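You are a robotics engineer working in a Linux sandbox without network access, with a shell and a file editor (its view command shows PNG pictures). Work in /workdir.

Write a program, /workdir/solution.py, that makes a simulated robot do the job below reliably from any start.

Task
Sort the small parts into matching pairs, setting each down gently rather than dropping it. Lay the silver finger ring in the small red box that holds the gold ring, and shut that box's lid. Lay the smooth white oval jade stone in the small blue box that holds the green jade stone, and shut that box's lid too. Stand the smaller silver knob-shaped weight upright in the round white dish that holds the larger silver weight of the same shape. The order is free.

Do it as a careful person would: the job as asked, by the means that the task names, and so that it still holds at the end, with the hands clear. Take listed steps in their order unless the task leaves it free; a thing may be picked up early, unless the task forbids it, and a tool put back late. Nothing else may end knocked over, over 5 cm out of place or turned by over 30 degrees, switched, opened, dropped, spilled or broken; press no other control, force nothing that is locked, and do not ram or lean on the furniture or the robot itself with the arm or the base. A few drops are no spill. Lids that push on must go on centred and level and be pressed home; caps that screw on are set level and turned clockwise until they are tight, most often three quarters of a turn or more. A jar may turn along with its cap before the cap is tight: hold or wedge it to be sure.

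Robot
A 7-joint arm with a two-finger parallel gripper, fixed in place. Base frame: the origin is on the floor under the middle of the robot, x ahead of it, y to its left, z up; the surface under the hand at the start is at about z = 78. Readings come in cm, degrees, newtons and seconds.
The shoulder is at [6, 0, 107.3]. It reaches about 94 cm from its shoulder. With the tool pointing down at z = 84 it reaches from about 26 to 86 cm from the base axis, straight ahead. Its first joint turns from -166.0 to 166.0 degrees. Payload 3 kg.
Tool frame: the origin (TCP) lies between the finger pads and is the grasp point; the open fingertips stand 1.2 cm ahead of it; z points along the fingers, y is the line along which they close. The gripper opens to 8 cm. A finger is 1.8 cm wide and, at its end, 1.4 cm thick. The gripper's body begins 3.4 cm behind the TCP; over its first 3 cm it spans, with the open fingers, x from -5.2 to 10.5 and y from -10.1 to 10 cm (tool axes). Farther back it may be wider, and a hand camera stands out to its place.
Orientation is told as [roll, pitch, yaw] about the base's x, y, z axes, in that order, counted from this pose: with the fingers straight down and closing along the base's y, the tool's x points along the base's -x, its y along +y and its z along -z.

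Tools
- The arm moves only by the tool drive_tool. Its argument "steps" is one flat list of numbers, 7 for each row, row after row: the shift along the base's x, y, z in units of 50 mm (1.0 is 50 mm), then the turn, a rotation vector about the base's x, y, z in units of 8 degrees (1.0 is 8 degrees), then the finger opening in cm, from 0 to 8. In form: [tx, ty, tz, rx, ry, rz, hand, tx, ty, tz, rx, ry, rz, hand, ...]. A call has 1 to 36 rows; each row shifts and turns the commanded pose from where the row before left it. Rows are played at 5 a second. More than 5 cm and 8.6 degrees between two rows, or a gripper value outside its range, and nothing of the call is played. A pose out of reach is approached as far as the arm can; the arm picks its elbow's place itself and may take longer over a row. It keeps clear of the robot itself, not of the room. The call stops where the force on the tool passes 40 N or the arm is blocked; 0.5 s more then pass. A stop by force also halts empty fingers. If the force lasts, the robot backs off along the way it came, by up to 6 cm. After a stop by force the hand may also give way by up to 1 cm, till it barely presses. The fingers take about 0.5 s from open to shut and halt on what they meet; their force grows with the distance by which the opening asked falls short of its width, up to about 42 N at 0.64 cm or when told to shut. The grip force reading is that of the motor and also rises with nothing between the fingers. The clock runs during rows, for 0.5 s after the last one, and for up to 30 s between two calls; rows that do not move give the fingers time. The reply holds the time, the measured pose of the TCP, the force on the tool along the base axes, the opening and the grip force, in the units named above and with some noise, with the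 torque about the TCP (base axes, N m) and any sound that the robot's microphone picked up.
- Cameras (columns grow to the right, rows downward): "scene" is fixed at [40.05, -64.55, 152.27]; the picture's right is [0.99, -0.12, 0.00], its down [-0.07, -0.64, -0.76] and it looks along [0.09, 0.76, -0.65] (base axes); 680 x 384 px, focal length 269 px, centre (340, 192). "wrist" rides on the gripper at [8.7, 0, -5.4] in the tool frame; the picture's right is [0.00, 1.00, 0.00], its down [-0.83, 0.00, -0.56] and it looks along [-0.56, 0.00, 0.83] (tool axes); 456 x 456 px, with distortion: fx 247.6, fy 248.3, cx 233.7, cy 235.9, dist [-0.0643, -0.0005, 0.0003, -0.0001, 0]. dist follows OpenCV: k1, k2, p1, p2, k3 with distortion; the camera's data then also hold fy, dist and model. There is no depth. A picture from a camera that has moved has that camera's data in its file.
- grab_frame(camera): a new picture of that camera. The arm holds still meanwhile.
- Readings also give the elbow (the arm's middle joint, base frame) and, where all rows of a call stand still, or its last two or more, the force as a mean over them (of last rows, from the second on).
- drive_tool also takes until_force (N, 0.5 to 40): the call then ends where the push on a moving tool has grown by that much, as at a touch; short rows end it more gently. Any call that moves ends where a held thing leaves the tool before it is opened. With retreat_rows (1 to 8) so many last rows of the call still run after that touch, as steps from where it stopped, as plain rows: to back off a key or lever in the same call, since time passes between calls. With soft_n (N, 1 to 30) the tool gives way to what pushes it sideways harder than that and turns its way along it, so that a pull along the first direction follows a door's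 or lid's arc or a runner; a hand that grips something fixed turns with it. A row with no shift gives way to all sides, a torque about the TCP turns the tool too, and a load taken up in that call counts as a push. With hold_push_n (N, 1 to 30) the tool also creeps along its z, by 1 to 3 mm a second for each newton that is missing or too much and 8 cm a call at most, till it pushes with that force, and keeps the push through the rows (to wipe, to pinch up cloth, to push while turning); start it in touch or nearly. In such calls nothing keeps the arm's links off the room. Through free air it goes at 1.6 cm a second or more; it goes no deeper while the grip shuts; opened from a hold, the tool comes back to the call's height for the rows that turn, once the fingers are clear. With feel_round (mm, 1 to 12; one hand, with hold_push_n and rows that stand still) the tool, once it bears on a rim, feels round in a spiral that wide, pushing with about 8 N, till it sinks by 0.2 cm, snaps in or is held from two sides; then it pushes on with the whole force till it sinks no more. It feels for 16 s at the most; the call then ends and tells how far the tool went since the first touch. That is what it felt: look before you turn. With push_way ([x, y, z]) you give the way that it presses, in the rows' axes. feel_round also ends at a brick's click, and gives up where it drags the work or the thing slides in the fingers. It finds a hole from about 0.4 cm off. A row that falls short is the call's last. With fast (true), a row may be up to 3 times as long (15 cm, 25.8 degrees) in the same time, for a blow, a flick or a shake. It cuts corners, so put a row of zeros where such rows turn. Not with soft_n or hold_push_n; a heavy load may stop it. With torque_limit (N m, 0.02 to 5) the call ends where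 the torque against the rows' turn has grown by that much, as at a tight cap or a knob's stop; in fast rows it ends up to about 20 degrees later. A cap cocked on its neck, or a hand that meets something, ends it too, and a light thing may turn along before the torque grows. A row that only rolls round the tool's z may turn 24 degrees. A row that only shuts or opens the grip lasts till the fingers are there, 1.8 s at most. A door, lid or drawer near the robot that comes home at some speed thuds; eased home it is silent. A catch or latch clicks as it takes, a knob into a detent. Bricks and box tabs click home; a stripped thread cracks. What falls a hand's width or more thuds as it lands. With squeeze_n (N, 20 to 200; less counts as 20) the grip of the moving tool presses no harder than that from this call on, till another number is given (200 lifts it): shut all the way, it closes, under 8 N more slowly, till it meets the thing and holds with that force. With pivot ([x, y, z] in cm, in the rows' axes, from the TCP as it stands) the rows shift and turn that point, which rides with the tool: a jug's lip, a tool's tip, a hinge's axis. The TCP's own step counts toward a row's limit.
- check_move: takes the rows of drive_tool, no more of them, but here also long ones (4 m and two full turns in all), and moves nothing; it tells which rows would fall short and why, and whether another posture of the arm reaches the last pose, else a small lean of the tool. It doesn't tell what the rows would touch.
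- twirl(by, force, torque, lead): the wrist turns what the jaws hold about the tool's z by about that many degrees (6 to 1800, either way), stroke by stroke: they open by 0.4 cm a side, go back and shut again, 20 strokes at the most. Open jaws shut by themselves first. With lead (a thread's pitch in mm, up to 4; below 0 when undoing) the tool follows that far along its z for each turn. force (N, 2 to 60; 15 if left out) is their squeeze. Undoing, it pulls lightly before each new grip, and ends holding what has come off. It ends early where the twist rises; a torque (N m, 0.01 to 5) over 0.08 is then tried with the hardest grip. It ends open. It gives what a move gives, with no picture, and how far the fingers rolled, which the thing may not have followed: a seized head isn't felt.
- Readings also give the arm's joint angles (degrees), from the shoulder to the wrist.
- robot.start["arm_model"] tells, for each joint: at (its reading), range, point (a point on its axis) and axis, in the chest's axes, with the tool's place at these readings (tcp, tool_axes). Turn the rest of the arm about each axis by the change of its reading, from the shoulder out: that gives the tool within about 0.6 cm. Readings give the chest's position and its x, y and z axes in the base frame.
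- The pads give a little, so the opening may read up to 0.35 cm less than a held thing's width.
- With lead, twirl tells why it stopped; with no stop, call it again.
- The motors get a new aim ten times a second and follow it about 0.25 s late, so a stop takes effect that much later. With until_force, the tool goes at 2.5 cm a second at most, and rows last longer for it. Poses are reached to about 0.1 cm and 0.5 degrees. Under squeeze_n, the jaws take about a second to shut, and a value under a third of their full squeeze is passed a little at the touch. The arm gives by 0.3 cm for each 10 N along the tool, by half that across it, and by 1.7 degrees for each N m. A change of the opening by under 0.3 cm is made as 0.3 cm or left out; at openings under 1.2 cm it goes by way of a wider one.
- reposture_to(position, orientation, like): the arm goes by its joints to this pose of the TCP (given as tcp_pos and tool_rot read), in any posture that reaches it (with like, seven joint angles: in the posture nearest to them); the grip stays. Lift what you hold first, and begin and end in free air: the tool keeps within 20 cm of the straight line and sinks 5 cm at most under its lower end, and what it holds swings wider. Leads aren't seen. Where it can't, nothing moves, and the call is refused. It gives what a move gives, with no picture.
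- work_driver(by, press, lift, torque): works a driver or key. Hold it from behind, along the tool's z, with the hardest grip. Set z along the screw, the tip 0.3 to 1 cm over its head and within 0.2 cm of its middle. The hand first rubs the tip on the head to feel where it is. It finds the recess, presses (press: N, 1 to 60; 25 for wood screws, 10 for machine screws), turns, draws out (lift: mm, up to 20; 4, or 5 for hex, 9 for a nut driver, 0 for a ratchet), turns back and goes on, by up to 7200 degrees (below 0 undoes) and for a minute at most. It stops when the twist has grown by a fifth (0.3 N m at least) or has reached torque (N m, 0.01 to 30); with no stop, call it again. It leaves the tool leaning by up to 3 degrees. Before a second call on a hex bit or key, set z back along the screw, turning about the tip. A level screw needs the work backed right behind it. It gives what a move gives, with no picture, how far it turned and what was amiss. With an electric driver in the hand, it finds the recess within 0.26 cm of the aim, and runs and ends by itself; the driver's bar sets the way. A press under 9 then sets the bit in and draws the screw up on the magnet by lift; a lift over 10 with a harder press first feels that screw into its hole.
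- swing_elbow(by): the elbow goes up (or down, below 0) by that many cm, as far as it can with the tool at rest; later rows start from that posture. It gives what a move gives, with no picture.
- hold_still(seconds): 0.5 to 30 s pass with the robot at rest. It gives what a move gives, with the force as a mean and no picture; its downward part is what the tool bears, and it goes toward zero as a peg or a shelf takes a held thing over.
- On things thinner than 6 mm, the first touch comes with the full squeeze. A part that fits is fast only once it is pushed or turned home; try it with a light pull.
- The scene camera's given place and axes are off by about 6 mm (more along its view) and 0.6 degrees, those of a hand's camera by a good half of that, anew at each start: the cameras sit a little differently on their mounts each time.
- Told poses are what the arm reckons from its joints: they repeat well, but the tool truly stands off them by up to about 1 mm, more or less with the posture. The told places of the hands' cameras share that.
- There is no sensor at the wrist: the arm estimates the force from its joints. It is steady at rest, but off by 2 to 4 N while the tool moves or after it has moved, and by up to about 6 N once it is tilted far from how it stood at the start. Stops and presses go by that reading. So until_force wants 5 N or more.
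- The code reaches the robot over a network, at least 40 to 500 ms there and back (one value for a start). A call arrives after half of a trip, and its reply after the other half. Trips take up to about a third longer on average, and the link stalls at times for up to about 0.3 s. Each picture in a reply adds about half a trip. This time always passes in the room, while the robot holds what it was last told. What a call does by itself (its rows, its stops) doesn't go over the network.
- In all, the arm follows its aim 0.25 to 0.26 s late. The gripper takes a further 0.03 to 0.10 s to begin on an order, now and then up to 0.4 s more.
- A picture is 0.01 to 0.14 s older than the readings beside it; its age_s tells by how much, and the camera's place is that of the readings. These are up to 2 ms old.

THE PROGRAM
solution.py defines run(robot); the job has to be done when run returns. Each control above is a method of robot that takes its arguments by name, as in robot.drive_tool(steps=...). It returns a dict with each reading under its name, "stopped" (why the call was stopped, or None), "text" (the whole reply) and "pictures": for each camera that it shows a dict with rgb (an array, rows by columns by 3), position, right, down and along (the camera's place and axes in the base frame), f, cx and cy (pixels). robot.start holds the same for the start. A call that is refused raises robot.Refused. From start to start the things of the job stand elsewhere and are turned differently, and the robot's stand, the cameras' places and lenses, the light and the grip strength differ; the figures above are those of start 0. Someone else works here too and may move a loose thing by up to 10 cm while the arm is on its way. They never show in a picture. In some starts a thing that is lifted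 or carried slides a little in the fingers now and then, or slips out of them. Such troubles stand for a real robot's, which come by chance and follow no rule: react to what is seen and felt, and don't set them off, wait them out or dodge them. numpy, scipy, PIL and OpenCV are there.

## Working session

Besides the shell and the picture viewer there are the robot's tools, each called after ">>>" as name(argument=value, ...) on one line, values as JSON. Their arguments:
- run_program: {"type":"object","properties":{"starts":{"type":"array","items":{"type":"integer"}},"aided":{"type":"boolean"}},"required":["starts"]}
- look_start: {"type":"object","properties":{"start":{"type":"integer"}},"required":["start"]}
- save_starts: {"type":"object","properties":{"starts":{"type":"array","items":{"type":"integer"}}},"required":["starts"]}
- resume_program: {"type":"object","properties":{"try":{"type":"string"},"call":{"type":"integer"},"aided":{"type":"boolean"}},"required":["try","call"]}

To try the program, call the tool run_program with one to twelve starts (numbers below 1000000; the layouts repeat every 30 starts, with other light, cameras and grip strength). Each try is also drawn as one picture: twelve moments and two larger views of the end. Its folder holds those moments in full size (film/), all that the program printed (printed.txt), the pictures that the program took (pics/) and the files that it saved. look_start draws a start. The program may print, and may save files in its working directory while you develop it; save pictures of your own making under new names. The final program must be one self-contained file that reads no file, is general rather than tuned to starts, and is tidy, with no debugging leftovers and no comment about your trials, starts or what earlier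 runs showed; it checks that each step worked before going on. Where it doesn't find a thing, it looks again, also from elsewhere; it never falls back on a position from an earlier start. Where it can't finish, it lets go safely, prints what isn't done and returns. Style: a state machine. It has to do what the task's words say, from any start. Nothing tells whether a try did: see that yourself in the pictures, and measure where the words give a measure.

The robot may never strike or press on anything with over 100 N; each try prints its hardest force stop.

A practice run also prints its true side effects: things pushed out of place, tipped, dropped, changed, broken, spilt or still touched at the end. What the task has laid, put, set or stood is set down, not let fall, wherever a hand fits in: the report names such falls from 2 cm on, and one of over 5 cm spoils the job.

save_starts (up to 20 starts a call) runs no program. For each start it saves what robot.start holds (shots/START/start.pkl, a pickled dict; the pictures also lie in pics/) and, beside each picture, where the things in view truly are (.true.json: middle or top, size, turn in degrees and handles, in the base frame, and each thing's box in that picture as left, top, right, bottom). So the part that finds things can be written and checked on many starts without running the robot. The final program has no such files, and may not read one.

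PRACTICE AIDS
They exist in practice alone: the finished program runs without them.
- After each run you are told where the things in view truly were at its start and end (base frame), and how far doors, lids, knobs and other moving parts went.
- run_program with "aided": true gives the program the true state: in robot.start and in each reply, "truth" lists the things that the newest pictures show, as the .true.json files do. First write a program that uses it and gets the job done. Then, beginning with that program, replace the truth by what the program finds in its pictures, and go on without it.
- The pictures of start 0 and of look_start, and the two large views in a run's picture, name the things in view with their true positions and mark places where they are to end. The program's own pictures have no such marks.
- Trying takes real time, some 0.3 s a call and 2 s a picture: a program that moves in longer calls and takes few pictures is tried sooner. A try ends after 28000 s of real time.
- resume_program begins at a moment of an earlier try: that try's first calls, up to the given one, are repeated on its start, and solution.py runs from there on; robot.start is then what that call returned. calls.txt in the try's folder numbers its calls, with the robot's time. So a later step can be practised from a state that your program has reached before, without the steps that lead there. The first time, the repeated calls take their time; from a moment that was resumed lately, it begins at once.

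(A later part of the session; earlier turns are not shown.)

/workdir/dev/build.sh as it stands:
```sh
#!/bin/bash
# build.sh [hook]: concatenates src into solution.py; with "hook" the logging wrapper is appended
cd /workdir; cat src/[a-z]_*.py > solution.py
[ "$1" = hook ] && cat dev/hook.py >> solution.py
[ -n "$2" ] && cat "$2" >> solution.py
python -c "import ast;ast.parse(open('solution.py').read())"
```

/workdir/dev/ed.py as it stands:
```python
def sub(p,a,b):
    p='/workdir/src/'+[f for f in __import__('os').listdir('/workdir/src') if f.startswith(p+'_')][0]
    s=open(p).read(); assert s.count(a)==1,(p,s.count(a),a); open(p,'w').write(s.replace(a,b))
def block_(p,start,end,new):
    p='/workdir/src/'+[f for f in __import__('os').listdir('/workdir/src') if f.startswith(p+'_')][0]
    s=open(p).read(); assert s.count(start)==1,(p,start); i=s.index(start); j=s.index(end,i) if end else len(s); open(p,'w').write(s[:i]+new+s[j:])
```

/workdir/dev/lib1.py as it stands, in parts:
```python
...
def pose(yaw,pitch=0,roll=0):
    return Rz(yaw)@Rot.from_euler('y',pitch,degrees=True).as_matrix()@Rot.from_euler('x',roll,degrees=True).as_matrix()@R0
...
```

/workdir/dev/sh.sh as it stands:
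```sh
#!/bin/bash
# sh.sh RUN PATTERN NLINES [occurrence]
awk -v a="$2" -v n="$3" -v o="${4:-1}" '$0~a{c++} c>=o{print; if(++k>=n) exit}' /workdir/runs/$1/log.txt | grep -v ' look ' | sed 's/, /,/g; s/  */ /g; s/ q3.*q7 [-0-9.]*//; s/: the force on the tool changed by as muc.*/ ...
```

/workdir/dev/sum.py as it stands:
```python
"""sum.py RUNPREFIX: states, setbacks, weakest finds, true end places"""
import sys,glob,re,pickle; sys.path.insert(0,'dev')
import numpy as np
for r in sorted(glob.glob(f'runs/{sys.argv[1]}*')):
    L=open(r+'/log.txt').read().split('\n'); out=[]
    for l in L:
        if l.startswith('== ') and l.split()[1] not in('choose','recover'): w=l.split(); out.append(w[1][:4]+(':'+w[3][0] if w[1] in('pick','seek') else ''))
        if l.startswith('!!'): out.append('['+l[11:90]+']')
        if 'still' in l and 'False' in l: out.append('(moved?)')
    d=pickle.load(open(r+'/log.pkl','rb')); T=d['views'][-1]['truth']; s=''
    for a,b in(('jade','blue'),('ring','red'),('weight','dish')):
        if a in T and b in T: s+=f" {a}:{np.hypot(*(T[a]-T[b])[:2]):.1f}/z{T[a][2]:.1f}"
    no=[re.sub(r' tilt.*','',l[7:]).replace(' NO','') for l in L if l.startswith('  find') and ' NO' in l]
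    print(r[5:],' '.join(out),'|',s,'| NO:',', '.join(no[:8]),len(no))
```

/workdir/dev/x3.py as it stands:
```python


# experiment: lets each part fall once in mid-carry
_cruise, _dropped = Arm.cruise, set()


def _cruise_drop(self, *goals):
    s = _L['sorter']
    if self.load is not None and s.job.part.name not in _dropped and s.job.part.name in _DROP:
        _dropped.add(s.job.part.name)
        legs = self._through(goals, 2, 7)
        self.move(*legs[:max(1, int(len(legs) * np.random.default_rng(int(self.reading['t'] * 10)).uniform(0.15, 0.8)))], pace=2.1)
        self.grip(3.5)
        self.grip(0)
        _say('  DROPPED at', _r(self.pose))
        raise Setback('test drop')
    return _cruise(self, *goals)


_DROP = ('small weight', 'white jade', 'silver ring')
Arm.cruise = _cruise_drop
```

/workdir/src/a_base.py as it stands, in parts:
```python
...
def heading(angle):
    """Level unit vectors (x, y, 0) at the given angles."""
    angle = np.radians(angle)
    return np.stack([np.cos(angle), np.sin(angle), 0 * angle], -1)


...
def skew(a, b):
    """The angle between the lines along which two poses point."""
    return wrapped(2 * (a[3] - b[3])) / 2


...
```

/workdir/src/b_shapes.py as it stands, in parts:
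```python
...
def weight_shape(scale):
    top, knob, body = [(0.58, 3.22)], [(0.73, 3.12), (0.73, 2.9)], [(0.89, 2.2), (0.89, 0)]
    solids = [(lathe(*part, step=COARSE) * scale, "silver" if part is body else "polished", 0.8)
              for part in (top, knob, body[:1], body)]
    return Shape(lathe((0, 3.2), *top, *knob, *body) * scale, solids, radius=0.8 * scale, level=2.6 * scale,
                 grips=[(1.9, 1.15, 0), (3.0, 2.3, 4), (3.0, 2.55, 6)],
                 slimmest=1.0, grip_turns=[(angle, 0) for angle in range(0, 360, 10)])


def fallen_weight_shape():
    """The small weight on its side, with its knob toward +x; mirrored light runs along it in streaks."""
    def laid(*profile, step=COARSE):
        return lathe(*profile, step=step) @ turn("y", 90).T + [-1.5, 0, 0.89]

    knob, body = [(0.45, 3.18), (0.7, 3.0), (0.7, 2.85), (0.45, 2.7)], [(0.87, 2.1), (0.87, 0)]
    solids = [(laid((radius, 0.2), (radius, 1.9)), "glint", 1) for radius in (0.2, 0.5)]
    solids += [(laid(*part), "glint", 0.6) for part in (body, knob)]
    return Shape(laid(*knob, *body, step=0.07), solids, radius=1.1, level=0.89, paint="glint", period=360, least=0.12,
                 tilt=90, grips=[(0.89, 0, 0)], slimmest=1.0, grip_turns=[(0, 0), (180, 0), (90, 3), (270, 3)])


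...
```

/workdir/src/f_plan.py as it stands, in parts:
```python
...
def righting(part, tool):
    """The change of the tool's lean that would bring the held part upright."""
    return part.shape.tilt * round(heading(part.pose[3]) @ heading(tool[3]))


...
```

```bash
cd /workdir && python - <<'E'
exec(open('dev/ed.py').read())
sub('b',"grip_turns=[(0, 0), (180, 0), (90, 3), (270, 3)])","\n                 grip_turns=[(angle, 3 * (angle % 180 > 0) + 3 * (angle % 90 > 0)) for angle in range(0, 360, 15)])")
sub('b',"slimmest=1.0, \n","slimmest=1.0,\n")
sub('f',"    return part.shape.tilt * round(heading(part.pose[3]) @ heading(tool[3]))","    return part.shape.tilt * round(heading(part.pose[3]) @ heading(tool[3])) * (abs(skew(part.pose, tool)) < 8)")
E
(timeout 570 python dev/drop30.py 2 45 0 > dev/p_a.txt 2>&1 &  timeout 570 python dev/drop30.py 2 45 45 > dev/p_b.txt 2>&1; wait); cat dev/p_a.txt dev/p_b.txt | head -30
```

```text
5 nograsp r83 axis-az -80 2.2 white dish
13 nograsp r86 axis-az -62 7.5 white dish
35 nograsp r83 axis-az -25 2.0 white dish
39 nograsp r86 axis-az 66 4.6 white dish
part 2 n 45 inf 4 costs [11, 12, 12, 13, 13, 13, 15, 16, 17, 32, 32, 32, 32, 33, 33, 33, 34, 34, 34, 35, 35, 35, 35, 35, 36, 36, 36, 37, 38, 39, 39, 39, 39, 39, 39, 40, 41, 42, 42, 46, 51]
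73 nograsp r83 axis-az -52 3.5 white dish
75 nograsp r86 axis-az -1 4.3 white dish
78 nograsp r83 axis-az -48 4.3 white dish
81 nograsp r90 axis-az -75 7.2 white dish
part 2 n 45 inf 4 costs [11, 13, 13, 15, 17, 31, 32, 33, 33, 33, 33, 33, 34, 34, 35, 35, 35, 35, 36, 36, 36, 36, 36, 36, 36, 36, 37, 37, 37, 37, 37, 38, 38, 39, 39, 42, 43, 44, 49, 50, 51]
```

```bash
cd /workdir && sed -e "s/^_DROP = .*/_DROP = ('small weight',)/" -e "s/uniform(0.15, 0.8)/uniform(0.0, 0.6)/" dev/x3.py > dev/x4.py && dev/build.sh hook dev/x4.py
```

```text
(no output)
```

>>> run_program(starts=[122,123,127,135], aided=true)

```text
start 122: the program ran to its end; ended at 575 s after 255 calls; force stops 0; side effects: none; picture: runs/030_start122/film.png
truly, at the start (base frame, cm): ring middle [12.1, 36.6, 78.4], turned -103.0 degrees; stone box middle [29.1, 56.0, 79.3], turned 159.0 degrees; red box lid middle [27.2, 51.0, 84.5], turned to 105.0 degrees (shut 0.0, open 105.0); jade stone middle [25.4, 71.3, 78.9], turned 148.0 degrees; stone box middle [42.0, 49.0, 79.3], turned 0.0 degrees; blue box lid middle [42.0, 54.3, 84.5], turned to 105.0 degrees (shut 0.0, open 105.0); test weight middle [27.0, 43.0, 79.6], turned -90.0 degrees; gel dish top [60.0, 49.0, 78.4], turned 0.0 degrees; jade stone middle [41.0, 49.0, 78.9], turned 0.0 degrees; test weight middle [58.5, 49.0, 80.4], turned 0.0 degrees; desiccant dish middle [60.0, 49.0, 80.0], turned 0.0 degrees; ring middle [30.3, 55.8, 78.8], turned 159.0 degrees
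truly, at the end (base frame, cm): stone box middle [29.2, 56.1, 79.3], turned 159.0 degrees; red box lid middle [29.3, 56.6, 81.4], turned to -0.0 degrees (shut 0.0, open 105.0); stone box middle [42.0, 49.1, 79.3], turned 0.0 degrees; blue box lid middle [42.0, 48.6, 81.4], turned to -0.0 degrees (shut 0.0, open 105.0); test weight middle [61.2, 49.0, 80.0], turned 95.0 degrees; gel dish top [60.0, 49.0, 78.4], turned 0.0 degrees; test weight middle [58.5, 49.0, 80.4], turned 0.0 degrees; desiccant dish middle [60.0, 49.0, 80.0], turned 0.0 degrees; diamond tester middle [63.1, 65.5, 79.0], turned 0.0 degrees; diamond tester power button middle [58.0, 65.5, 80.1], slid to -0.0 (shut 0.0, open 0.2); rubber stamp middle [77.5, 66.0, 81.9], turned -17.0 degrees; reference mirror middle [50.0, 65.0, 79.0], turned 0.0 degrees; loupe middle [58.1, 72.3, 78.8], turned 12.0 degrees; turquoise stone middle [43.0, 66.2, 78.8], turned 101.0 degrees; ink pad middle [90.0, 66.8, 78.8], turned -90.0 degrees; jade bangle middle [62.5, 78.0, 78.6], turned 0.0 degrees
truly, parts that move: red box lid turns from 0 (shut) to 105 (open) degrees: 105 at the start, -0 to 105 on the way, -0 at the end; blue box lid turns from 0 (shut) to 105 (open) degrees: 105 at the start, -0 to 105 on the way, -0 at the end; zoom knob turns from 0 (shut) to 180 (open) degrees: 0 at the start, 0 to 0 on the way, 0 at the end; focus knob turns from -90 (shut) to 180 (open) degrees: -0.8 at the start, -0.8 to -0.8 on the way, -0.8 at the end; microscope head slides from -6 (shut) to 12 (open) mm: -0 at the start, -0 to -0 on the way, -0 at the end; microscope lamp switch turns from -12 (shut) to 12 (open) degrees: -12 at the start, -12 to -12 on the way, -12 at the end; cabinet plus button slides from 0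 (shut) to 2 (open) mm: -0 at the start, -0 to -0 on the way, -0 at the end; diamond tester power button slides from 0 (shut) to 2 (open) mm: -0 at the start, -0 to -0 on the way, -0 at the end
pick: the white jade has slipped out
place: test drop

start 123: the program ran to its end; ended at 407 s after 207 calls; force stops 0; side effects: none; picture: runs/030_start123/film.png
truly, at the start (base frame, cm): ring middle [60.8, -13.7, 78.4], turned -149.0 degrees; stone box middle [46.4, -3.4, 79.3], turned 4.0 degrees; red box lid middle [46.0, 1.9, 84.5], turned to 105.0 degrees (shut 0.0, open 105.0); jade stone middle [76.3, -25.4, 78.9], turned 58.0 degrees; stone box middle [54.0, -42.0, 79.3], turned -90.0 degrees; blue box lid middle [59.3, -42.0, 84.5], turned to 105.0 degrees (shut 0.0, open 105.0); test weight middle [57.1, -34.5, 79.6], turned 158.0 degrees; gel dish top [54.0, -60.0, 78.4], turned -90.0 degrees; focus knob middle [63.5, 14.8, 97.7], turned to -0.8 degrees (shut -90.0, open 180.0); zoom knob middle [65.9, 9.9, 111.9], turned to 0.0 degrees (shut 0.0, open 180.0); microscope lamp switch middle [59.4, 7.8, 81.5], turned to -12.0 degrees (shut -12.0, open 12.0); ring middle [45.2, -3.7, 78.8], turned 4.0 degrees; microscope head middle [70.2, 16.1, 112.2], slid to -0.0 (shut -0.6, open 1.2); gem microscope middle [75.5, 13.7, 91.1], turned -90.0 degrees; test ticket middle [73.5, -17.0, 78.0], turned -87.0 degrees
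truly, at the end (base frame, cm): stone box middle [54.2, -42.1, 79.3], turned -90.0 degrees; blue box lid middle [53.7, -42.1, 81.4], turned to -0.0 degrees (shut 0.0, open 105.0); test weight middle [53.9, -61.1, 80.0], turned 173.0 degrees; gel dish top [54.0, -60.0, 78.4], turned -90.0 degrees; test weight middle [54.0, -58.5, 80.4], turned -90.0 degrees; desiccant dish middle [54.0, -60.0, 80.0], turned -90.0 degrees; diamond tester middle [70.5, -63.1, 79.0], turned -90.0 degrees; rubber stamp middle [71.0, -77.5, 81.9], turned -107.0 degrees; reference mirror middle [70.0, -50.0, 79.0], turned -90.0 degrees; turquoise stone middle [71.2, -43.0, 78.8], turned 11.0 degrees; ink pad middle [71.8, -90.0, 78.8], turned -180.0 degrees; sorting tray middle [73.5, -34.0, 78.6], turned -90.0 degrees
truly, parts that move: red box lid turns from 0 (shut) to 105 (open) degrees: 105 at the start, -0 to 105 on the way, -0 at the end; blue box lid turns from 0 (shut) to 105 (open) degrees: 105 at the start, -0 to 105 on the way, -0 at the end; focus knob turns from -90 (shut) to 180 (open) degrees: -0.8 at the start, -0.8 to -0.8 on the way, -0.8 at the end; zoom knob turns from 0 (shut) to 180 (open) degrees: 0 at the start, 0 to 0 on the way, 0 at the end; microscope lamp switch turns from -12 (shut) to 12 (open) degrees: -12 at the start, -12 to -12 on the way, -12 at the end; microscope head slides from -6 (shut) to 12 (open) mm: -0 at the start, -0 to -0 on the way, -0 at the end; cabinet plus button slides from 0 (shut) to 2 (open) mm: -0 at the start, -0 to -0 on the way, -0 at the end; cabinet minus button slides from 0 (shut) to 2 (open) mm: -0 at the start, -0 to -0 on the way, -0 at the end
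place: test drop

start 127: the program ran to its end; ended at 981 s after 438 calls; force stops 0; side effects: weight tipped; weight on the floor; weight was dropped, not set down; picture: runs/030_start127/film.png
truly, at the start (base frame, cm): ring middle [17.8, 50.0, 78.4], turned 95.0 degrees; stone box middle [13.9, 62.3, 79.3], turned 8.0 degrees; red box lid middle [13.1, 67.6, 84.5], turned to 105.0 degrees (shut 0.0, open 105.0); jade stone middle [25.4, 76.3, 78.9], turned 148.0 degrees; stone box middle [42.0, 54.0, 79.3], turned 0.0 degrees; blue box lid middle [42.0, 59.3, 84.5], turned to 105.0 degrees (shut 0.0, open 105.0); test weight middle [55.8, 43.8, 79.6], turned -153.0 degrees; gel dish top [60.0, 54.0, 78.4], turned 0.0 degrees; jade stone middle [41.0, 54.0, 78.9], turned 0.0 degrees; test weight middle [58.5, 54.0, 80.4], turned 0.0 degrees; desiccant dish middle [60.0, 54.0, 80.0], turned 0.0 degrees
truly, at the end (base frame, cm): stone box middle [14.1, 62.4, 79.3], turned 10.0 degrees; red box lid middle [14.2, 61.9, 81.4], turned to -0.0 degrees (shut 0.0, open 105.0); stone box middle [42.1, 54.1, 79.3], turned 0.0 degrees; blue box lid middle [42.1, 53.6, 81.4], turned to -0.0 degrees (shut 0.0, open 105.0); turquoise stone middle [43.0, 71.2, 78.8], turned 101.0 degrees; sapphire stone middle [42.5, 76.3, 78.9], turned -71.0 degrees; reference mirror middle [50.0, 70.0, 79.0], turned 0.0 degrees; quartz stone middle [37.4, 75.7, 79.0], turned -118.0 degrees; ruby stone middle [36.4, 70.6, 79.0], turned 54.0 degrees; sorting tray middle [34.0, 73.5, 78.6], turned 0.0 degrees; crumpled tissue middle [41.7, 84.1, 78.8]; amethyst stone middle [31.5, 71.0, 79.1], turned 7.0 degrees; diamond tester power button middle [58.0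, 70.5, 80.1], slid to -0.0 (shut 0.0, open 0.2); citrine stone middle [30.7, 75.8, 79.0], turned -165.0 degrees; loupe middle [58.1, 77.3, 78.8], turned 12.0 degrees; tare button middle [42.5, 91.5, 82.4], slid to -0.0 (shut 0.0, open 0.2)
truly, parts that move: red box lid turns from 0 (shut) to 105 (open) degrees: 105 at the start, -0 to 105 on the way, -0 at the end; blue box lid turns from 0 (shut) to 105 (open) degrees: 105 at the start, -0 to 105 on the way, -0 at the end; zoom knob turns from 0 (shut) to 180 (open) degrees: 0 at the start, 0 to 0 on the way, 0 at the end; focus knob turns from -90 (shut) to 180 (open) degrees: -0.8 at the start, -0.8 to -0.8 on the way, -0.8 at the end; microscope lamp switch turns from -12 (shut) to 12 (open) degrees: -12 at the start, -12 to -12 on the way, -12 at the end; microscope head slides from -6 (shut) to 12 (open) mm: -0 at the start, -0 to -0 on the way, -0 at the end; cabinet plus button slides from 0 (shut) to 2 (open) mm: -0 at the start, -0 to -0 on the way, -0 at the end; cabinet minus button slides from 0 (shut) to 2 (open) mm: -0 at the start, -0 to -0 on the way, -0 at the end
place: test drop
verify: the small weight is not in the white dish
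pick: the small weight is gone
seek: the small weight is not to be seen
seek: the small weight is not to be seen
seek: the small weight is not to be seen
seek: the small weight is not to be seen
seek: the small weight is not to be seen
Not done: the small weight is not in the white dish.

start 135: the program ran to its end; ended at 556 s after 268 calls; force stops 0; side effects: none; picture: runs/030_start135/film.png
truly, at the start (base frame, cm): ring middle [28.7, 60.2, 78.4], turned -159.0 degrees; stone box middle [13.5, 49.5, 79.3], turned -171.0 degrees; red box lid middle [14.3, 44.3, 84.5], turned to 105.0 degrees (shut 0.0, open 105.0); jade stone middle [20.4, 81.3, 78.9], turned 148.0 degrees; stone box middle [37.0, 59.0, 79.3], turned 0.0 degrees; blue box lid middle [37.0, 64.3, 84.5], turned to 105.0 degrees (shut 0.0, open 105.0); test weight middle [47.5, 67.3, 79.6], turned -146.0 degrees; gel dish top [55.0, 59.0, 78.4], turned 0.0 degrees
truly, at the end (base frame, cm): stone box middle [13.5, 49.6, 79.3], turned -171.0 degrees; red box lid middle [13.4, 50.1, 81.4], turned to -0.0 degrees (shut 0.0, open 105.0); stone box middle [37.0, 59.1, 79.3], turned 0.0 degrees; blue box lid middle [37.0, 58.6, 81.4], turned to -0.0 degrees (shut 0.0, open 105.0); test weight middle [56.2, 58.5, 80.0], turned 177.0 degrees; gel dish top [55.0, 59.0, 78.4], turned 0.0 degrees; test weight middle [53.5, 59.0, 80.4], turned 0.0 degrees; desiccant dish middle [55.0, 59.0, 80.0], turned 0.0 degrees; diamond tester middle [58.1, 75.5, 79.0], turned 0.0 degrees; diamond tester power button middle [53.0, 75.5, 80.1], slid to -0.0 (shut 0.0, open 0.2); rubber stamp middle [72.5, 76.0, 81.9], turned -17.0 degrees; reference mirror middle [45.0, 75.0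, 79.0], turned 0.0 degrees; loupe middle [53.1, 82.3, 78.8], turned 12.0 degrees; turquoise stone middle [38.0, 76.2, 78.8], turned 101.0 degrees; ink pad middle [85.0, 76.8, 78.8], turned -90.0 degrees; jade bangle middle [57.5, 88.0, 78.6], turned 0.0 degrees
truly, parts that move: red box lid turns from 0 (shut) to 105 (open) degrees: 105 at the start, -0 to 105 on the way, -0 at the end; blue box lid turns from 0 (shut) to 105 (open) degrees: 105 at the start, -0 to 105 on the way, -0 at the end; zoom knob turns from 0 (shut) to 180 (open) degrees: 0 at the start, 0 to 0 on the way, 0 at the end; focus knob turns from -90 (shut) to 180 (open) degrees: -0.8 at the start, -0.8 to -0.8 on the way, -0.8 at the end; microscope lamp switch turns from -12 (shut) to 12 (open) degrees: -12 at the start, -12 to -12 on the way, -12 at the end; microscope head slides from -6 (shut) to 12 (open) mm: -0 at the start, -0 to -0 on the way, -0 at the end; cabinet plus button slides from 0 (shut) to 2 (open) mm: -0 at the start, -0 to -0 on the way, -0 at the end; diamond tester power button slides from 0 (shut) to 2 (open) mm: -0 at the start, -0 to -0 on the way, -0 at the end
place: test drop
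```

```bash
cd /workdir && python dev/sum.py 030 | cut -c1-520
```

```text
030_start122 surv pick:j [pick the white jade has slipped out] pick:r plac veri shut pick:w plac [place test drop] pick:j plac veri shut pick:w (moved?) plac veri fini |  jade:1.2/z78.2 ring:1.0/z78.3 weight:1.2/z78.4 | NO: small weight 0.01 1
030_start123 surv pick:r plac veri shut pick:j plac veri shut pick:w plac [place test drop] pick:w plac veri fini |  jade:1.7/z78.4 ring:1.8/z78.3 weight:1.1/z78.4 | NO: small weight 0.17 1
030_start127 surv pick:r plac veri shut pick:j plac veri shut pick:w plac [place test drop] veri [verify the small weight is not in the white dish] seek:w pick:w [pick the small weight is gone] seek:w [seek the small weight is not to be seen] seek:w [seek the small weight is not to be seen] seek:w [seek the small weight is not to be seen] seek:w [seek the small weight is not to be seen] seek:w [seek the small weight is not to be seen] fini |  jade:0.9/z78.2 ring:1.5/z78.2 weight:128.5/z-0.4 | NO: small weight 0.01,
030_start135 surv pick:r plac veri shut pick:j plac veri shut pick:w plac [place test drop] pick:w plac park pick:w plac park pick:w plac veri fini |  jade:0.9/z78.4 ring:2.0/z78.3 weight:1.3/z78.4 | NO: small weight 0.15, small weight 0.17 2
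```

```bash
cd /workdir; dev/sh.sh 030_start127 "DROPPED" 120 | grep -e lying -e "==" -e DROP -e "small weight OK" | uniq | head -36; echo; dev/sh.sh 030_start122 "== pick white jade" 22 | tail -9
```

```text
 DROPPED at [58.59,48.95,93.02,115.87,0.07]
== recover small weight cpu 94
 lying [17.6,-67.3,0.9] 142.0 90
== verify small weight cpu 102
 lying [17.6,-67.3,0.9] 142.0 90
== recover small weight cpu 104
== choose small weight cpu 104
== seek small weight cpu 104
 lying [17.6,-67.3,0.9] 142.0 90
 find small weight OK 0.13 tilt 90 [37.95,39.77,78.2,6.56] next 0.01 err [20.35,107.07,78.6,6.56]
 find small weight OK 0.21 tilt 90 [38.58,39.89,78.0,3.75] err [20.98,107.19,78.4,3.75]
== choose small weight cpu 139
== pick small weight cpu 142
 lying [17.6,-67.3,0.9] 142.0 90

 still white jade True 0.68 [0.01,-0.05]
 #70 t167 call 4 [25.79,70.85,81.59] [-0.4,-10.2,121.5] F [-0.5,2.1,2.2] w 2.51 0.0 
 #71 t171 call 18 6 [25.78,70.91,79.79] [-0.4,-10.3,121.5] F [0.5,1.1,0.3] w 2.51 0.0 stopped in row 16
 #72 t172 call 1 [25.76,70.88,79.84] [0.2,-9.9,121.4] F [0.4,1.9,-0.2] w 2.51 0.0 
 #73 t174 call 2 [25.75,70.88,79.87] [0.1,-9.9,121.8] F [0.4,2.0,0.2] w 1.67 20.8 
 #74 t176 call 3 [25.79,70.89,81.88] [0.2,-9.9,121.8] F [-0.1,0.9,-0.7] w 0.3 0.0 stopped in row 3: the held thing left the tool; the comman
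 #75 t178 call 6 [25.78,70.85,93.01] [0.2,-9.9,121.8] F [0.0,2.4,0.3] w 0.0 33.4 
!! SETBACK pick the white jade has slipped out
== recover white jade cpu 60
```

```bash
cd /workdir && dev/sh.sh 030_start135 "DROPPED" 150 | grep -e lying -e "== p" -e DROP -e "small weight" -e " plan" -e "call [0-9]* 6" -e inhand| uniq | head -44
```

```text
 DROPPED at [49.86,64.68,93.01,107.73,0.02]
== recover small weight cpu 85
 lying [48.0,64.0,78.9] -72.0 90
 find small weight OK 0.24 tilt 90 [48.21,64.01,78.2,-161.25] next 0.1 err [0.21,0.01,0.5,-161.25]
 find small weight OK 0.3 tilt 90 [48.18,64.01,78.0,-162.19] err [0.18,0.01,0.3,-162.19]
== choose small weight cpu 89
== pick small weight cpu 91
 plan 38.52 [48.09,63.98,79.42,197.81,-10.0] 3.5
 lying [48.0,64.0,78.9] -72.0 90
 find small weight OK 0.35 tilt 90 [48.22,63.98,78.0,-164.06] err [0.22,-0.02,0.3,-164.06]
 plan 37.67 [48.13,63.96,79.42,195.94,-10.0] 3.5
 lying [48.0,64.0,78.9] -72.0 90
 still small weight True 0.15 [-0.34,0.01]
 #186 t392 call 18 6 [48.12,63.98,79.47] [0.0,10.1,-163.9] F [-0.8,1.0,1.4] w 3.48 0.1 stopped in row 17
== place small weight cpu 94
== park small weight cpu 94
 #195 t413 call 11 6 [21.05,65.97,79.54] [0.0,10.1,-150.0] F [-0.1,2.7,1.8] w 1.71 19.5 stopped in row 10
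 lying [21.1,65.5,78.9] 118.0 90
 find small weight OK 0.24 tilt 90 [21.31,65.57,78.2,-150.94] next 0.06 err [0.21,0.07,0.3,-150.94]
 find small weight OK 0.32 tilt 90 [21.3,65.6,78.0,-150.0] err [0.2,0.1,0.1,-150.0]
== choose small weight cpu 96
== pick small weight cpu 99
 plan 13.52 [21.04,65.62,79.56,210.0,-45.0] 3.5
 lying [21.1,65.5,78.9] 118.0 90
 find small weight OK 0.39 tilt 90 [21.27,65.61,78.0,-150.0] err [0.17,0.11,0.1,-150.0]
 plan 12.92 [21.09,65.51,79.56,210.0,-45.0] 3.5
 lying [21.1,65.5,78.9] 118.0 90
 still small weight True 0.25 [-0.08,-0.12]
 #215 t456 call 18 6 [21.11,65.41,79.58] [0.1,45.0,-149.9] F [-0.2,0.8,2.8] w 3.48 0.1 stopped in row 16
== place small weight cpu 104
== park small weight cpu 104
 #223 t474 call 11 6 [20.98,66.1,80.1] [-0.2,-24.9,-164.9] F [-0.9,-0.6,0.1] w 1.71 20.9 stopped in row 11
 find small weight NO 0.17 [20.69,66.0,78.2,0.0] next 0.02 err [-0.01,-0.0,0.2,0.0]
 find small weight OK 0.24 [20.67,66.05,78.2,0.0] next 0.03 err [-0.03,0.05,0.2,0.0]
 find small weight OK 0.35 [20.72,66.06,78.0,0.0] err [0.02,0.06,0.0,0.0]
== choose small weight cpu 112
== pick small weight cpu 114
 plan 1.1 [20.72,66.06,80.43,-20.0,0.0] 3.6
 find small weight OK 0.64 [20.69,66.06,78.0,0.0] err [-0.01,0.06,0.0,0.0]
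 plan 1.07 [20.69,66.06,80.43,-20.0,0.0] 3.6
 still small weight True 0.41 [0.12,-0.09]
 #245 t522 call 17 6 [20.71,66.02,80.55] [-0.1,0.0,-20.1] F [-0.6,0.3,1.0] w 3.6 0.0 
== place small weight cpu 120
 plan 1.07 [56.24,58.54,81.07,-22.5,0.0] 0.0
```

```bash
cd /workdir && ls && wc -l src/*.py && cat dev/build.sh && cat src/a_*.py
```

```text
dev
pics
runs
shots
solution.py
src
start0
  120 src/a_base.py
  131 src/b_shapes.py
  278 src/c_vision.py
  141 src/d_arm.py
  221 src/e_scene.py
  232 src/f_plan.py
  411 src/g_job.py
 1534 total
#!/bin/bash
# build.sh [hook]: concatenates src into solution.py; with "hook" the logging wrapper is appended
cd /workdir; cat src/[a-z]_*.py > solution.py
[ "$1" = hook ] && cat dev/hook.py >> solution.py
[ -n "$2" ] && cat "$2" >> solution.py
python -c "import ast;ast.parse(open('solution.py').read())"
"""Pairs the small parts: silver ring to the red box, white jade to the blue box, small weight to the dish.

The wrist camera surveys the bench, every thing is found by fitting its outline to the pictures, and each
grasp, set-down and route is chosen against a height map of what was seen. A state machine (Sorter) does
one pairing after the other and checks each step. Lengths are in cm and angles in degrees.

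A thing's pose is (x, y, z of its foot, yaw). A tool pose is (x, y, z, yaw, lean): the hand camera rides
behind the heading `yaw`, and a positive lean swings the fingertips forward along that heading.
"""
import copy
import functools
import itertools
from dataclasses import dataclass, field, replace

import cv2
import numpy as np
from scipy.ndimage import label, maximum_filter, morphological_gradient
from scipy.optimize import least_squares
from scipy.spatial import cKDTree
from scipy.spatial.transform import Rotation

TABLE = 78.0
SHOULDER = np.array([6.0, 0.0, 107.3])
UP = np.array([0.0, 0.0, 1.0])


class Setback(Exception):
    """A step did not work out; the state machine decides how to go on."""


# ---------------------------------------------------------------- geometry

def heading(angle):
    """Level unit vectors (x, y, 0) at the given angles."""
    angle = np.radians(angle)
    return np.stack([np.cos(angle), np.sin(angle), 0 * angle], -1)


def azimuth(point):
    offset = np.asarray(point)[..., :2] - SHOULDER[:2]
    return np.degrees(np.arctan2(offset[..., 1], offset[..., 0]))


def spacing(a, b):
    """Level distance between points."""
    return np.linalg.norm(np.asarray(a)[..., :2] - np.asarray(b)[..., :2], axis=-1)


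def wrapped(angle, centre=0.0):
    return (angle - centre + 180) % 360 - 180 + centre


def skew(a, b):
    """The angle between the lines along which two poses point."""
    return wrapped(2 * (a[3] - b[3])) / 2


def turn(axis, angle):
    return Rotation.from_euler(axis, angle, degrees=True).as_matrix()


def tool_axes(yaw, lean):
    return turn("z", yaw) @ turn("y", -lean) @ np.diag([-1.0, 1.0, -1.0])


def placed(points, pose):
    """Points of a thing's own frame in the base frame."""
    return np.asarray(points) @ turn("z", pose[3]).T + pose[:3]


def span(low, high, step):
    """Even steps of at most `step` from low to high, both included."""
    return np.linspace(low, high, int(np.ceil(abs(high - low) / step - 1e-9)) + 1)


def lattice(*axes):
    return np.stack(np.meshgrid(*axes, indexing="ij"), -1).reshape(-1, len(axes))


def disk(radius):
    size = 2 * round(radius) + 1
    return cv2.getStructuringElement(cv2.MORPH_ELLIPSE, (size, size))


def block(x, y, z, step=0.1):
    return lattice(span(*x, step), span(*y, step), span(*z, step))


def lathe(*profile, step=0.07):
    """Points on the surface of revolution through the (radius, height) pairs."""
    profile = np.array(profile, float)
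    rows = [profile[:1]] + [np.linspace(a, b, 2 + int(np.linalg.norm(b - a) / step))
                            for a, b in zip(profile, profile[1:])]
    return np.vstack([r * heading(span(0, 360, min(15, 57 * step / max(r, step)))) + z * UP
                      for r, z in np.vstack(rows)])


def pebble(length, width, height, step=0.07):
    """Points on an ellipsoid that rests on z = 0."""
    arc = np.radians(span(0, 180, 22.5))
    return lathe(*zip(np.sin(arc) / 2, (1 - np.cos(arc)) / 2), step=step / length) * [length, width, height]


def fingers(opening, step):
    """Points of the two fingers in the tool frame: a straight tip, then a shank that thickens."""
    tip = block((-0.9, 0.9), (0, 1.4), (-0.7, 1.2), step)
    shank = block((-1.0, 1.0), (0, 1), (-3.4, -0.7), step / 2.7)
    shank[:, 1] *= np.interp(shank[:, 2], (-3.4, -0.7), (2.7, 1.4))
    finger = np.vstack([tip, shank]) + [0, opening / 2, 0]
    return [finger, finger * [1, -1, 1]]


HAND_BODY = np.vstack([
    block((-2.8, 2.8), (-10.2, 10.2), (-4.6, -3.4), 0.4),
    block((-3.3, 3.3), (-10.2, 10.2), (-10.0, -4.6), 0.4),
    block((-5.35, 7.0), (-3.0, 3.0), (-10.0, -4.5), 0.4),
    block((6.8, 11.5), (-2.0, 2.0), (-9.0, -4.4), 0.4),
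    block((-6.0, 6.0), (-6.0, 6.0), (-30.0, -10.0), 0.5)])
```

```bash
cd /workdir && cat src/b_*.py
```

```text
# ---------------------------------------------------------------- the things

def ramp(value, zero, one):
    return np.clip((value - zero) / (one - zero), 0, 1)


# Paints: how well (0 to 1) a pixel's log red, green and blue, relative to the bench, fit a material.
PAINTS = {
    "red": lambda r, g, b: ramp(r - np.maximum(g, b), 0.15, 0.3),
    "blue": lambda r, g, b: ramp(b - np.maximum(r, g), 0.05, 0.15) * ramp(r, -0.3, -0.6),
    "green": lambda r, g, b: ramp(g - np.maximum(r, b), 0.03, 0.12),
    "gold": lambda r, g, b: ramp(g - b, 0.0, 0.2),
    "silver": lambda r, g, b: ramp(np.ptp([r, g, b], axis=0), 0.32, 0.17) * ramp(g, -1.7, -1.1),
    "polished": lambda r, g, b: PAINTS["silver"](r, g, b) * ramp(morphological_gradient(g, 9), 0.35, 0.7),
    "glint": lambda r, g, b: ramp(morphological_gradient(g, 9), 0.25, 0.6) * ramp(np.ptp([r, g, b], axis=0), 0.9, 0.4)
    * ramp(maximum_filter(g, 9), -0.6, -0.2),
    "litter": lambda r, g, b: np.maximum(ramp(np.ptp([r, g, b], axis=0), 0.12, 0.28), ramp(g, -0.8, -1.2)),
    "white": lambda r, g, b: ramp(np.abs(g - r - 0.03) + np.abs(g - b) / 3, 0.12, 0.07) * ramp(g, -0.6, -0.2),
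    "sapphire": lambda r, g, b: ramp(b - np.maximum(r, g), 0.1, 0.28),
    "bench": lambda r, g, b: ramp(np.ptp([r, g, b], axis=0), 0.32, 0.17) * ramp(g, -1.2, -0.8),
    "pale": lambda r, g, b: ramp(np.ptp([r, g, b], axis=0), 0.32, 0.17) * ramp(g, -0.9, -0.25),
    "shade": lambda r, g, b: (r + g + b) / 3,
    "tint": lambda r, g, b: g - 0.7 * r - 0.3 * b,
    "black": lambda r, g, b: ramp(np.max([r, g, b], axis=0), -1.0, -1.4),
    "any": lambda r, g, b: ramp(g, -9.0, -8.0),
}

FLOOR = 0.4                                # thickness of the floors of boxes, dish and tray
HINGE = np.array([0.0, 3.6, 2.7])          # in a box's frame; the lid opens toward +y
LID_TOP = 1.2                              # the shut lid's top above the hinge
LID_OPEN = 105
TRAY_HALF = np.array([12.0, 5.5])
COARSE = 99.0                              # a step that leaves only the corners of a solid


@dataclass(eq=False)
class Shape:
    """One way a thing can look."""
    surface: np.ndarray      # dense points, for collisions
    solids: list             # (points of a convex solid, its paint, how far out that shows), the uppermost first
    radius: float            # of the roughly round blot that it makes ...
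    level: float             # ... at this height
    paint: str = None        # of that blot, if its colour alone gives it away
    ground: str = "bench"    # the paint all around it
    tint: float = 0          # by how much it is greener than that
    period: float = 0        # it looks the same after this turn; 0 if it is round
    least: float = 0.2       # the lowest outline score that counts as a find
    tilt: float = 0          # of a box's lid, or of a weight that has fallen over
    grips: list = ()         # (height at which the pads take it, height of the fingertips, what that costs)
    grip_turns: list = ()    # (the tool's yaw against the thing's, what that costs)
    slimmest: float = 0      # the jaws do not hold it at a smaller opening
    smooth: bool = False     # it squirts out from under leaning pads unless it sits square and near their steep edge


def box_shape(paint, angle):
    def lid(step):
        parts = block((-2, 2), (-8.6, -7.1), (0.55, 0.95), step), block((-3.5, 3.5), (-7.1, -0.1), (0, 1.1), step)
        return [part @ turn("x", -angle).T + HINGE for part in parts]

    base = block((-3.5, 3.5), (-3.5, 3.5), (2.6, 2.6), 0.07)
    base[np.linalg.norm(np.maximum(np.abs(base[:, :2]) - 2.7, 0), axis=1) < 0.49, 2] = FLOOR
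    mouth = block((-3.15, 3.15), (-3.15, 3.15), (2.55, 2.55), COARSE)
    solids = lid(COARSE) + [mouth, block((-3.44, 3.44), (-3.44, 3.44), (0.1, 2.55), COARSE)]
    return Shape(np.vstack([base, *lid(0.1)]), [(solid, paint, 0.8) for solid in solids],
                 radius=3.9, level=2.0, paint=paint, ground="any", period=360, least=0.22, tilt=angle)


def ring_shape(band_paint, gem_paint):
    gem = pebble(0.75, 0.75, 0.8) + [0, -1.22, 0]
    solids = [(lathe((0.88, 0.52)), None, 0.4), (lathe((1.11, 0.52)), band_paint, 0.9), (gem, gem_paint, 0.5)]
    return Shape(np.vstack([lathe((0.9, 0.6), (1.1, 0.6), (1.1, 0)), gem]), solids,
                 radius=1.1, level=0.4, period=360, least=0.21, grips=[(0.4, 0, 0)], slimmest=1.6,
                 grip_turns=[(end + off, 0.03 * abs(off) + 6 * (abs(off) > 24))
                             for end in (90, 270) for off in (*range(-24, 25, 8), -45, 45, -68, 68, 90)])


def jade_shape(size, paint, tint):
    return Shape(pebble(*size), [(pebble(*size, step=0.4), paint, 0.7)], radius=(size[0] + size[1]) / 4,
                 level=size[2] / 2, ground="pale", tint=tint, period=180, least=0.43, grips=[(size[2] / 2, 0, 0)],
                 grip_turns=[(end + off, 0.002 * off ** 2) for end in (0, 180) for off in (*range(-45, 46, 5), 90)],
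                 slimmest=1.3, smooth=True)


def tray_shape():
    points = block(*((-half, half) for half in TRAY_HALF), (1.2, 1.2))
    return Shape(points[(np.abs(points[:, :2]) > TRAY_HALF - 0.35).any(1)], [], radius=2.0, level=1.1, period=180, least=0.48)


def weight_shape(scale):
    top, knob, body = [(0.58, 3.22)], [(0.73, 3.12), (0.73, 2.9)], [(0.89, 2.2), (0.89, 0)]
    solids = [(lathe(*part, step=COARSE) * scale, "silver" if part is body else "polished", 0.8)
              for part in (top, knob, body[:1], body)]
    return Shape(lathe((0, 3.2), *top, *knob, *body) * scale, solids, radius=0.8 * scale, level=2.6 * scale,
                 grips=[(1.9, 1.15, 0), (3.0, 2.3, 4), (3.0, 2.55, 6)],
                 slimmest=1.0, grip_turns=[(angle, 0) for angle in range(0, 360, 10)])


def fallen_weight_shape():
    """The small weight on its side, with its knob toward +x; mirrored light runs along it in streaks."""
    def laid(*profile, step=COARSE):
        return lathe(*profile, step=step) @ turn("y", 90).T + [-1.5, 0, 0.89]

    knob, body = [(0.45, 3.18), (0.7, 3.0), (0.7, 2.85), (0.45, 2.7)], [(0.87, 2.1), (0.87, 0)]
    solids = [(laid((radius, 0.2), (radius, 1.9)), "glint", 1) for radius in (0.2, 0.5)]
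    solids += [(laid(*part), "glint", 0.6) for part in (body, knob)]
    return Shape(laid(*knob, *body, step=0.07), solids, radius=1.1, level=0.89, paint="glint", period=360, least=0.12,
                 tilt=90, grips=[(0.89, 0, 0)], slimmest=1.0,
                 grip_turns=[(angle, 3 * (angle % 180 > 0) + 3 * (angle % 90 > 0)) for angle in range(0, 360, 15)])


def dish_shape():
    inner, outer, foot = (4.3, 4.1), (4.6, 4.1), (3.9, 0)
    solids = [(lathe(*part, step=COARSE), "silver", 0.6) for part in ([inner], [outer], [outer, foot])]
    return Shape(lathe((0, FLOOR), (3.55, FLOOR), inner, outer), solids, radius=4.5, level=4.1, least=0.32, ground="any")


@dataclass(eq=False)
class Thing:
    name: str
    shapes: list                # the ways it can look, the expected one first
    pose: np.ndarray = None     # None while it is not found
    shape: Shape = None

    def looks(self):
        """Until it has been found, a thing is taken to be as expected."""
        return self.shapes if self.shape else self.shapes[:1]

    def points(self):
        return placed(self.shape.surface, self.pose)
```

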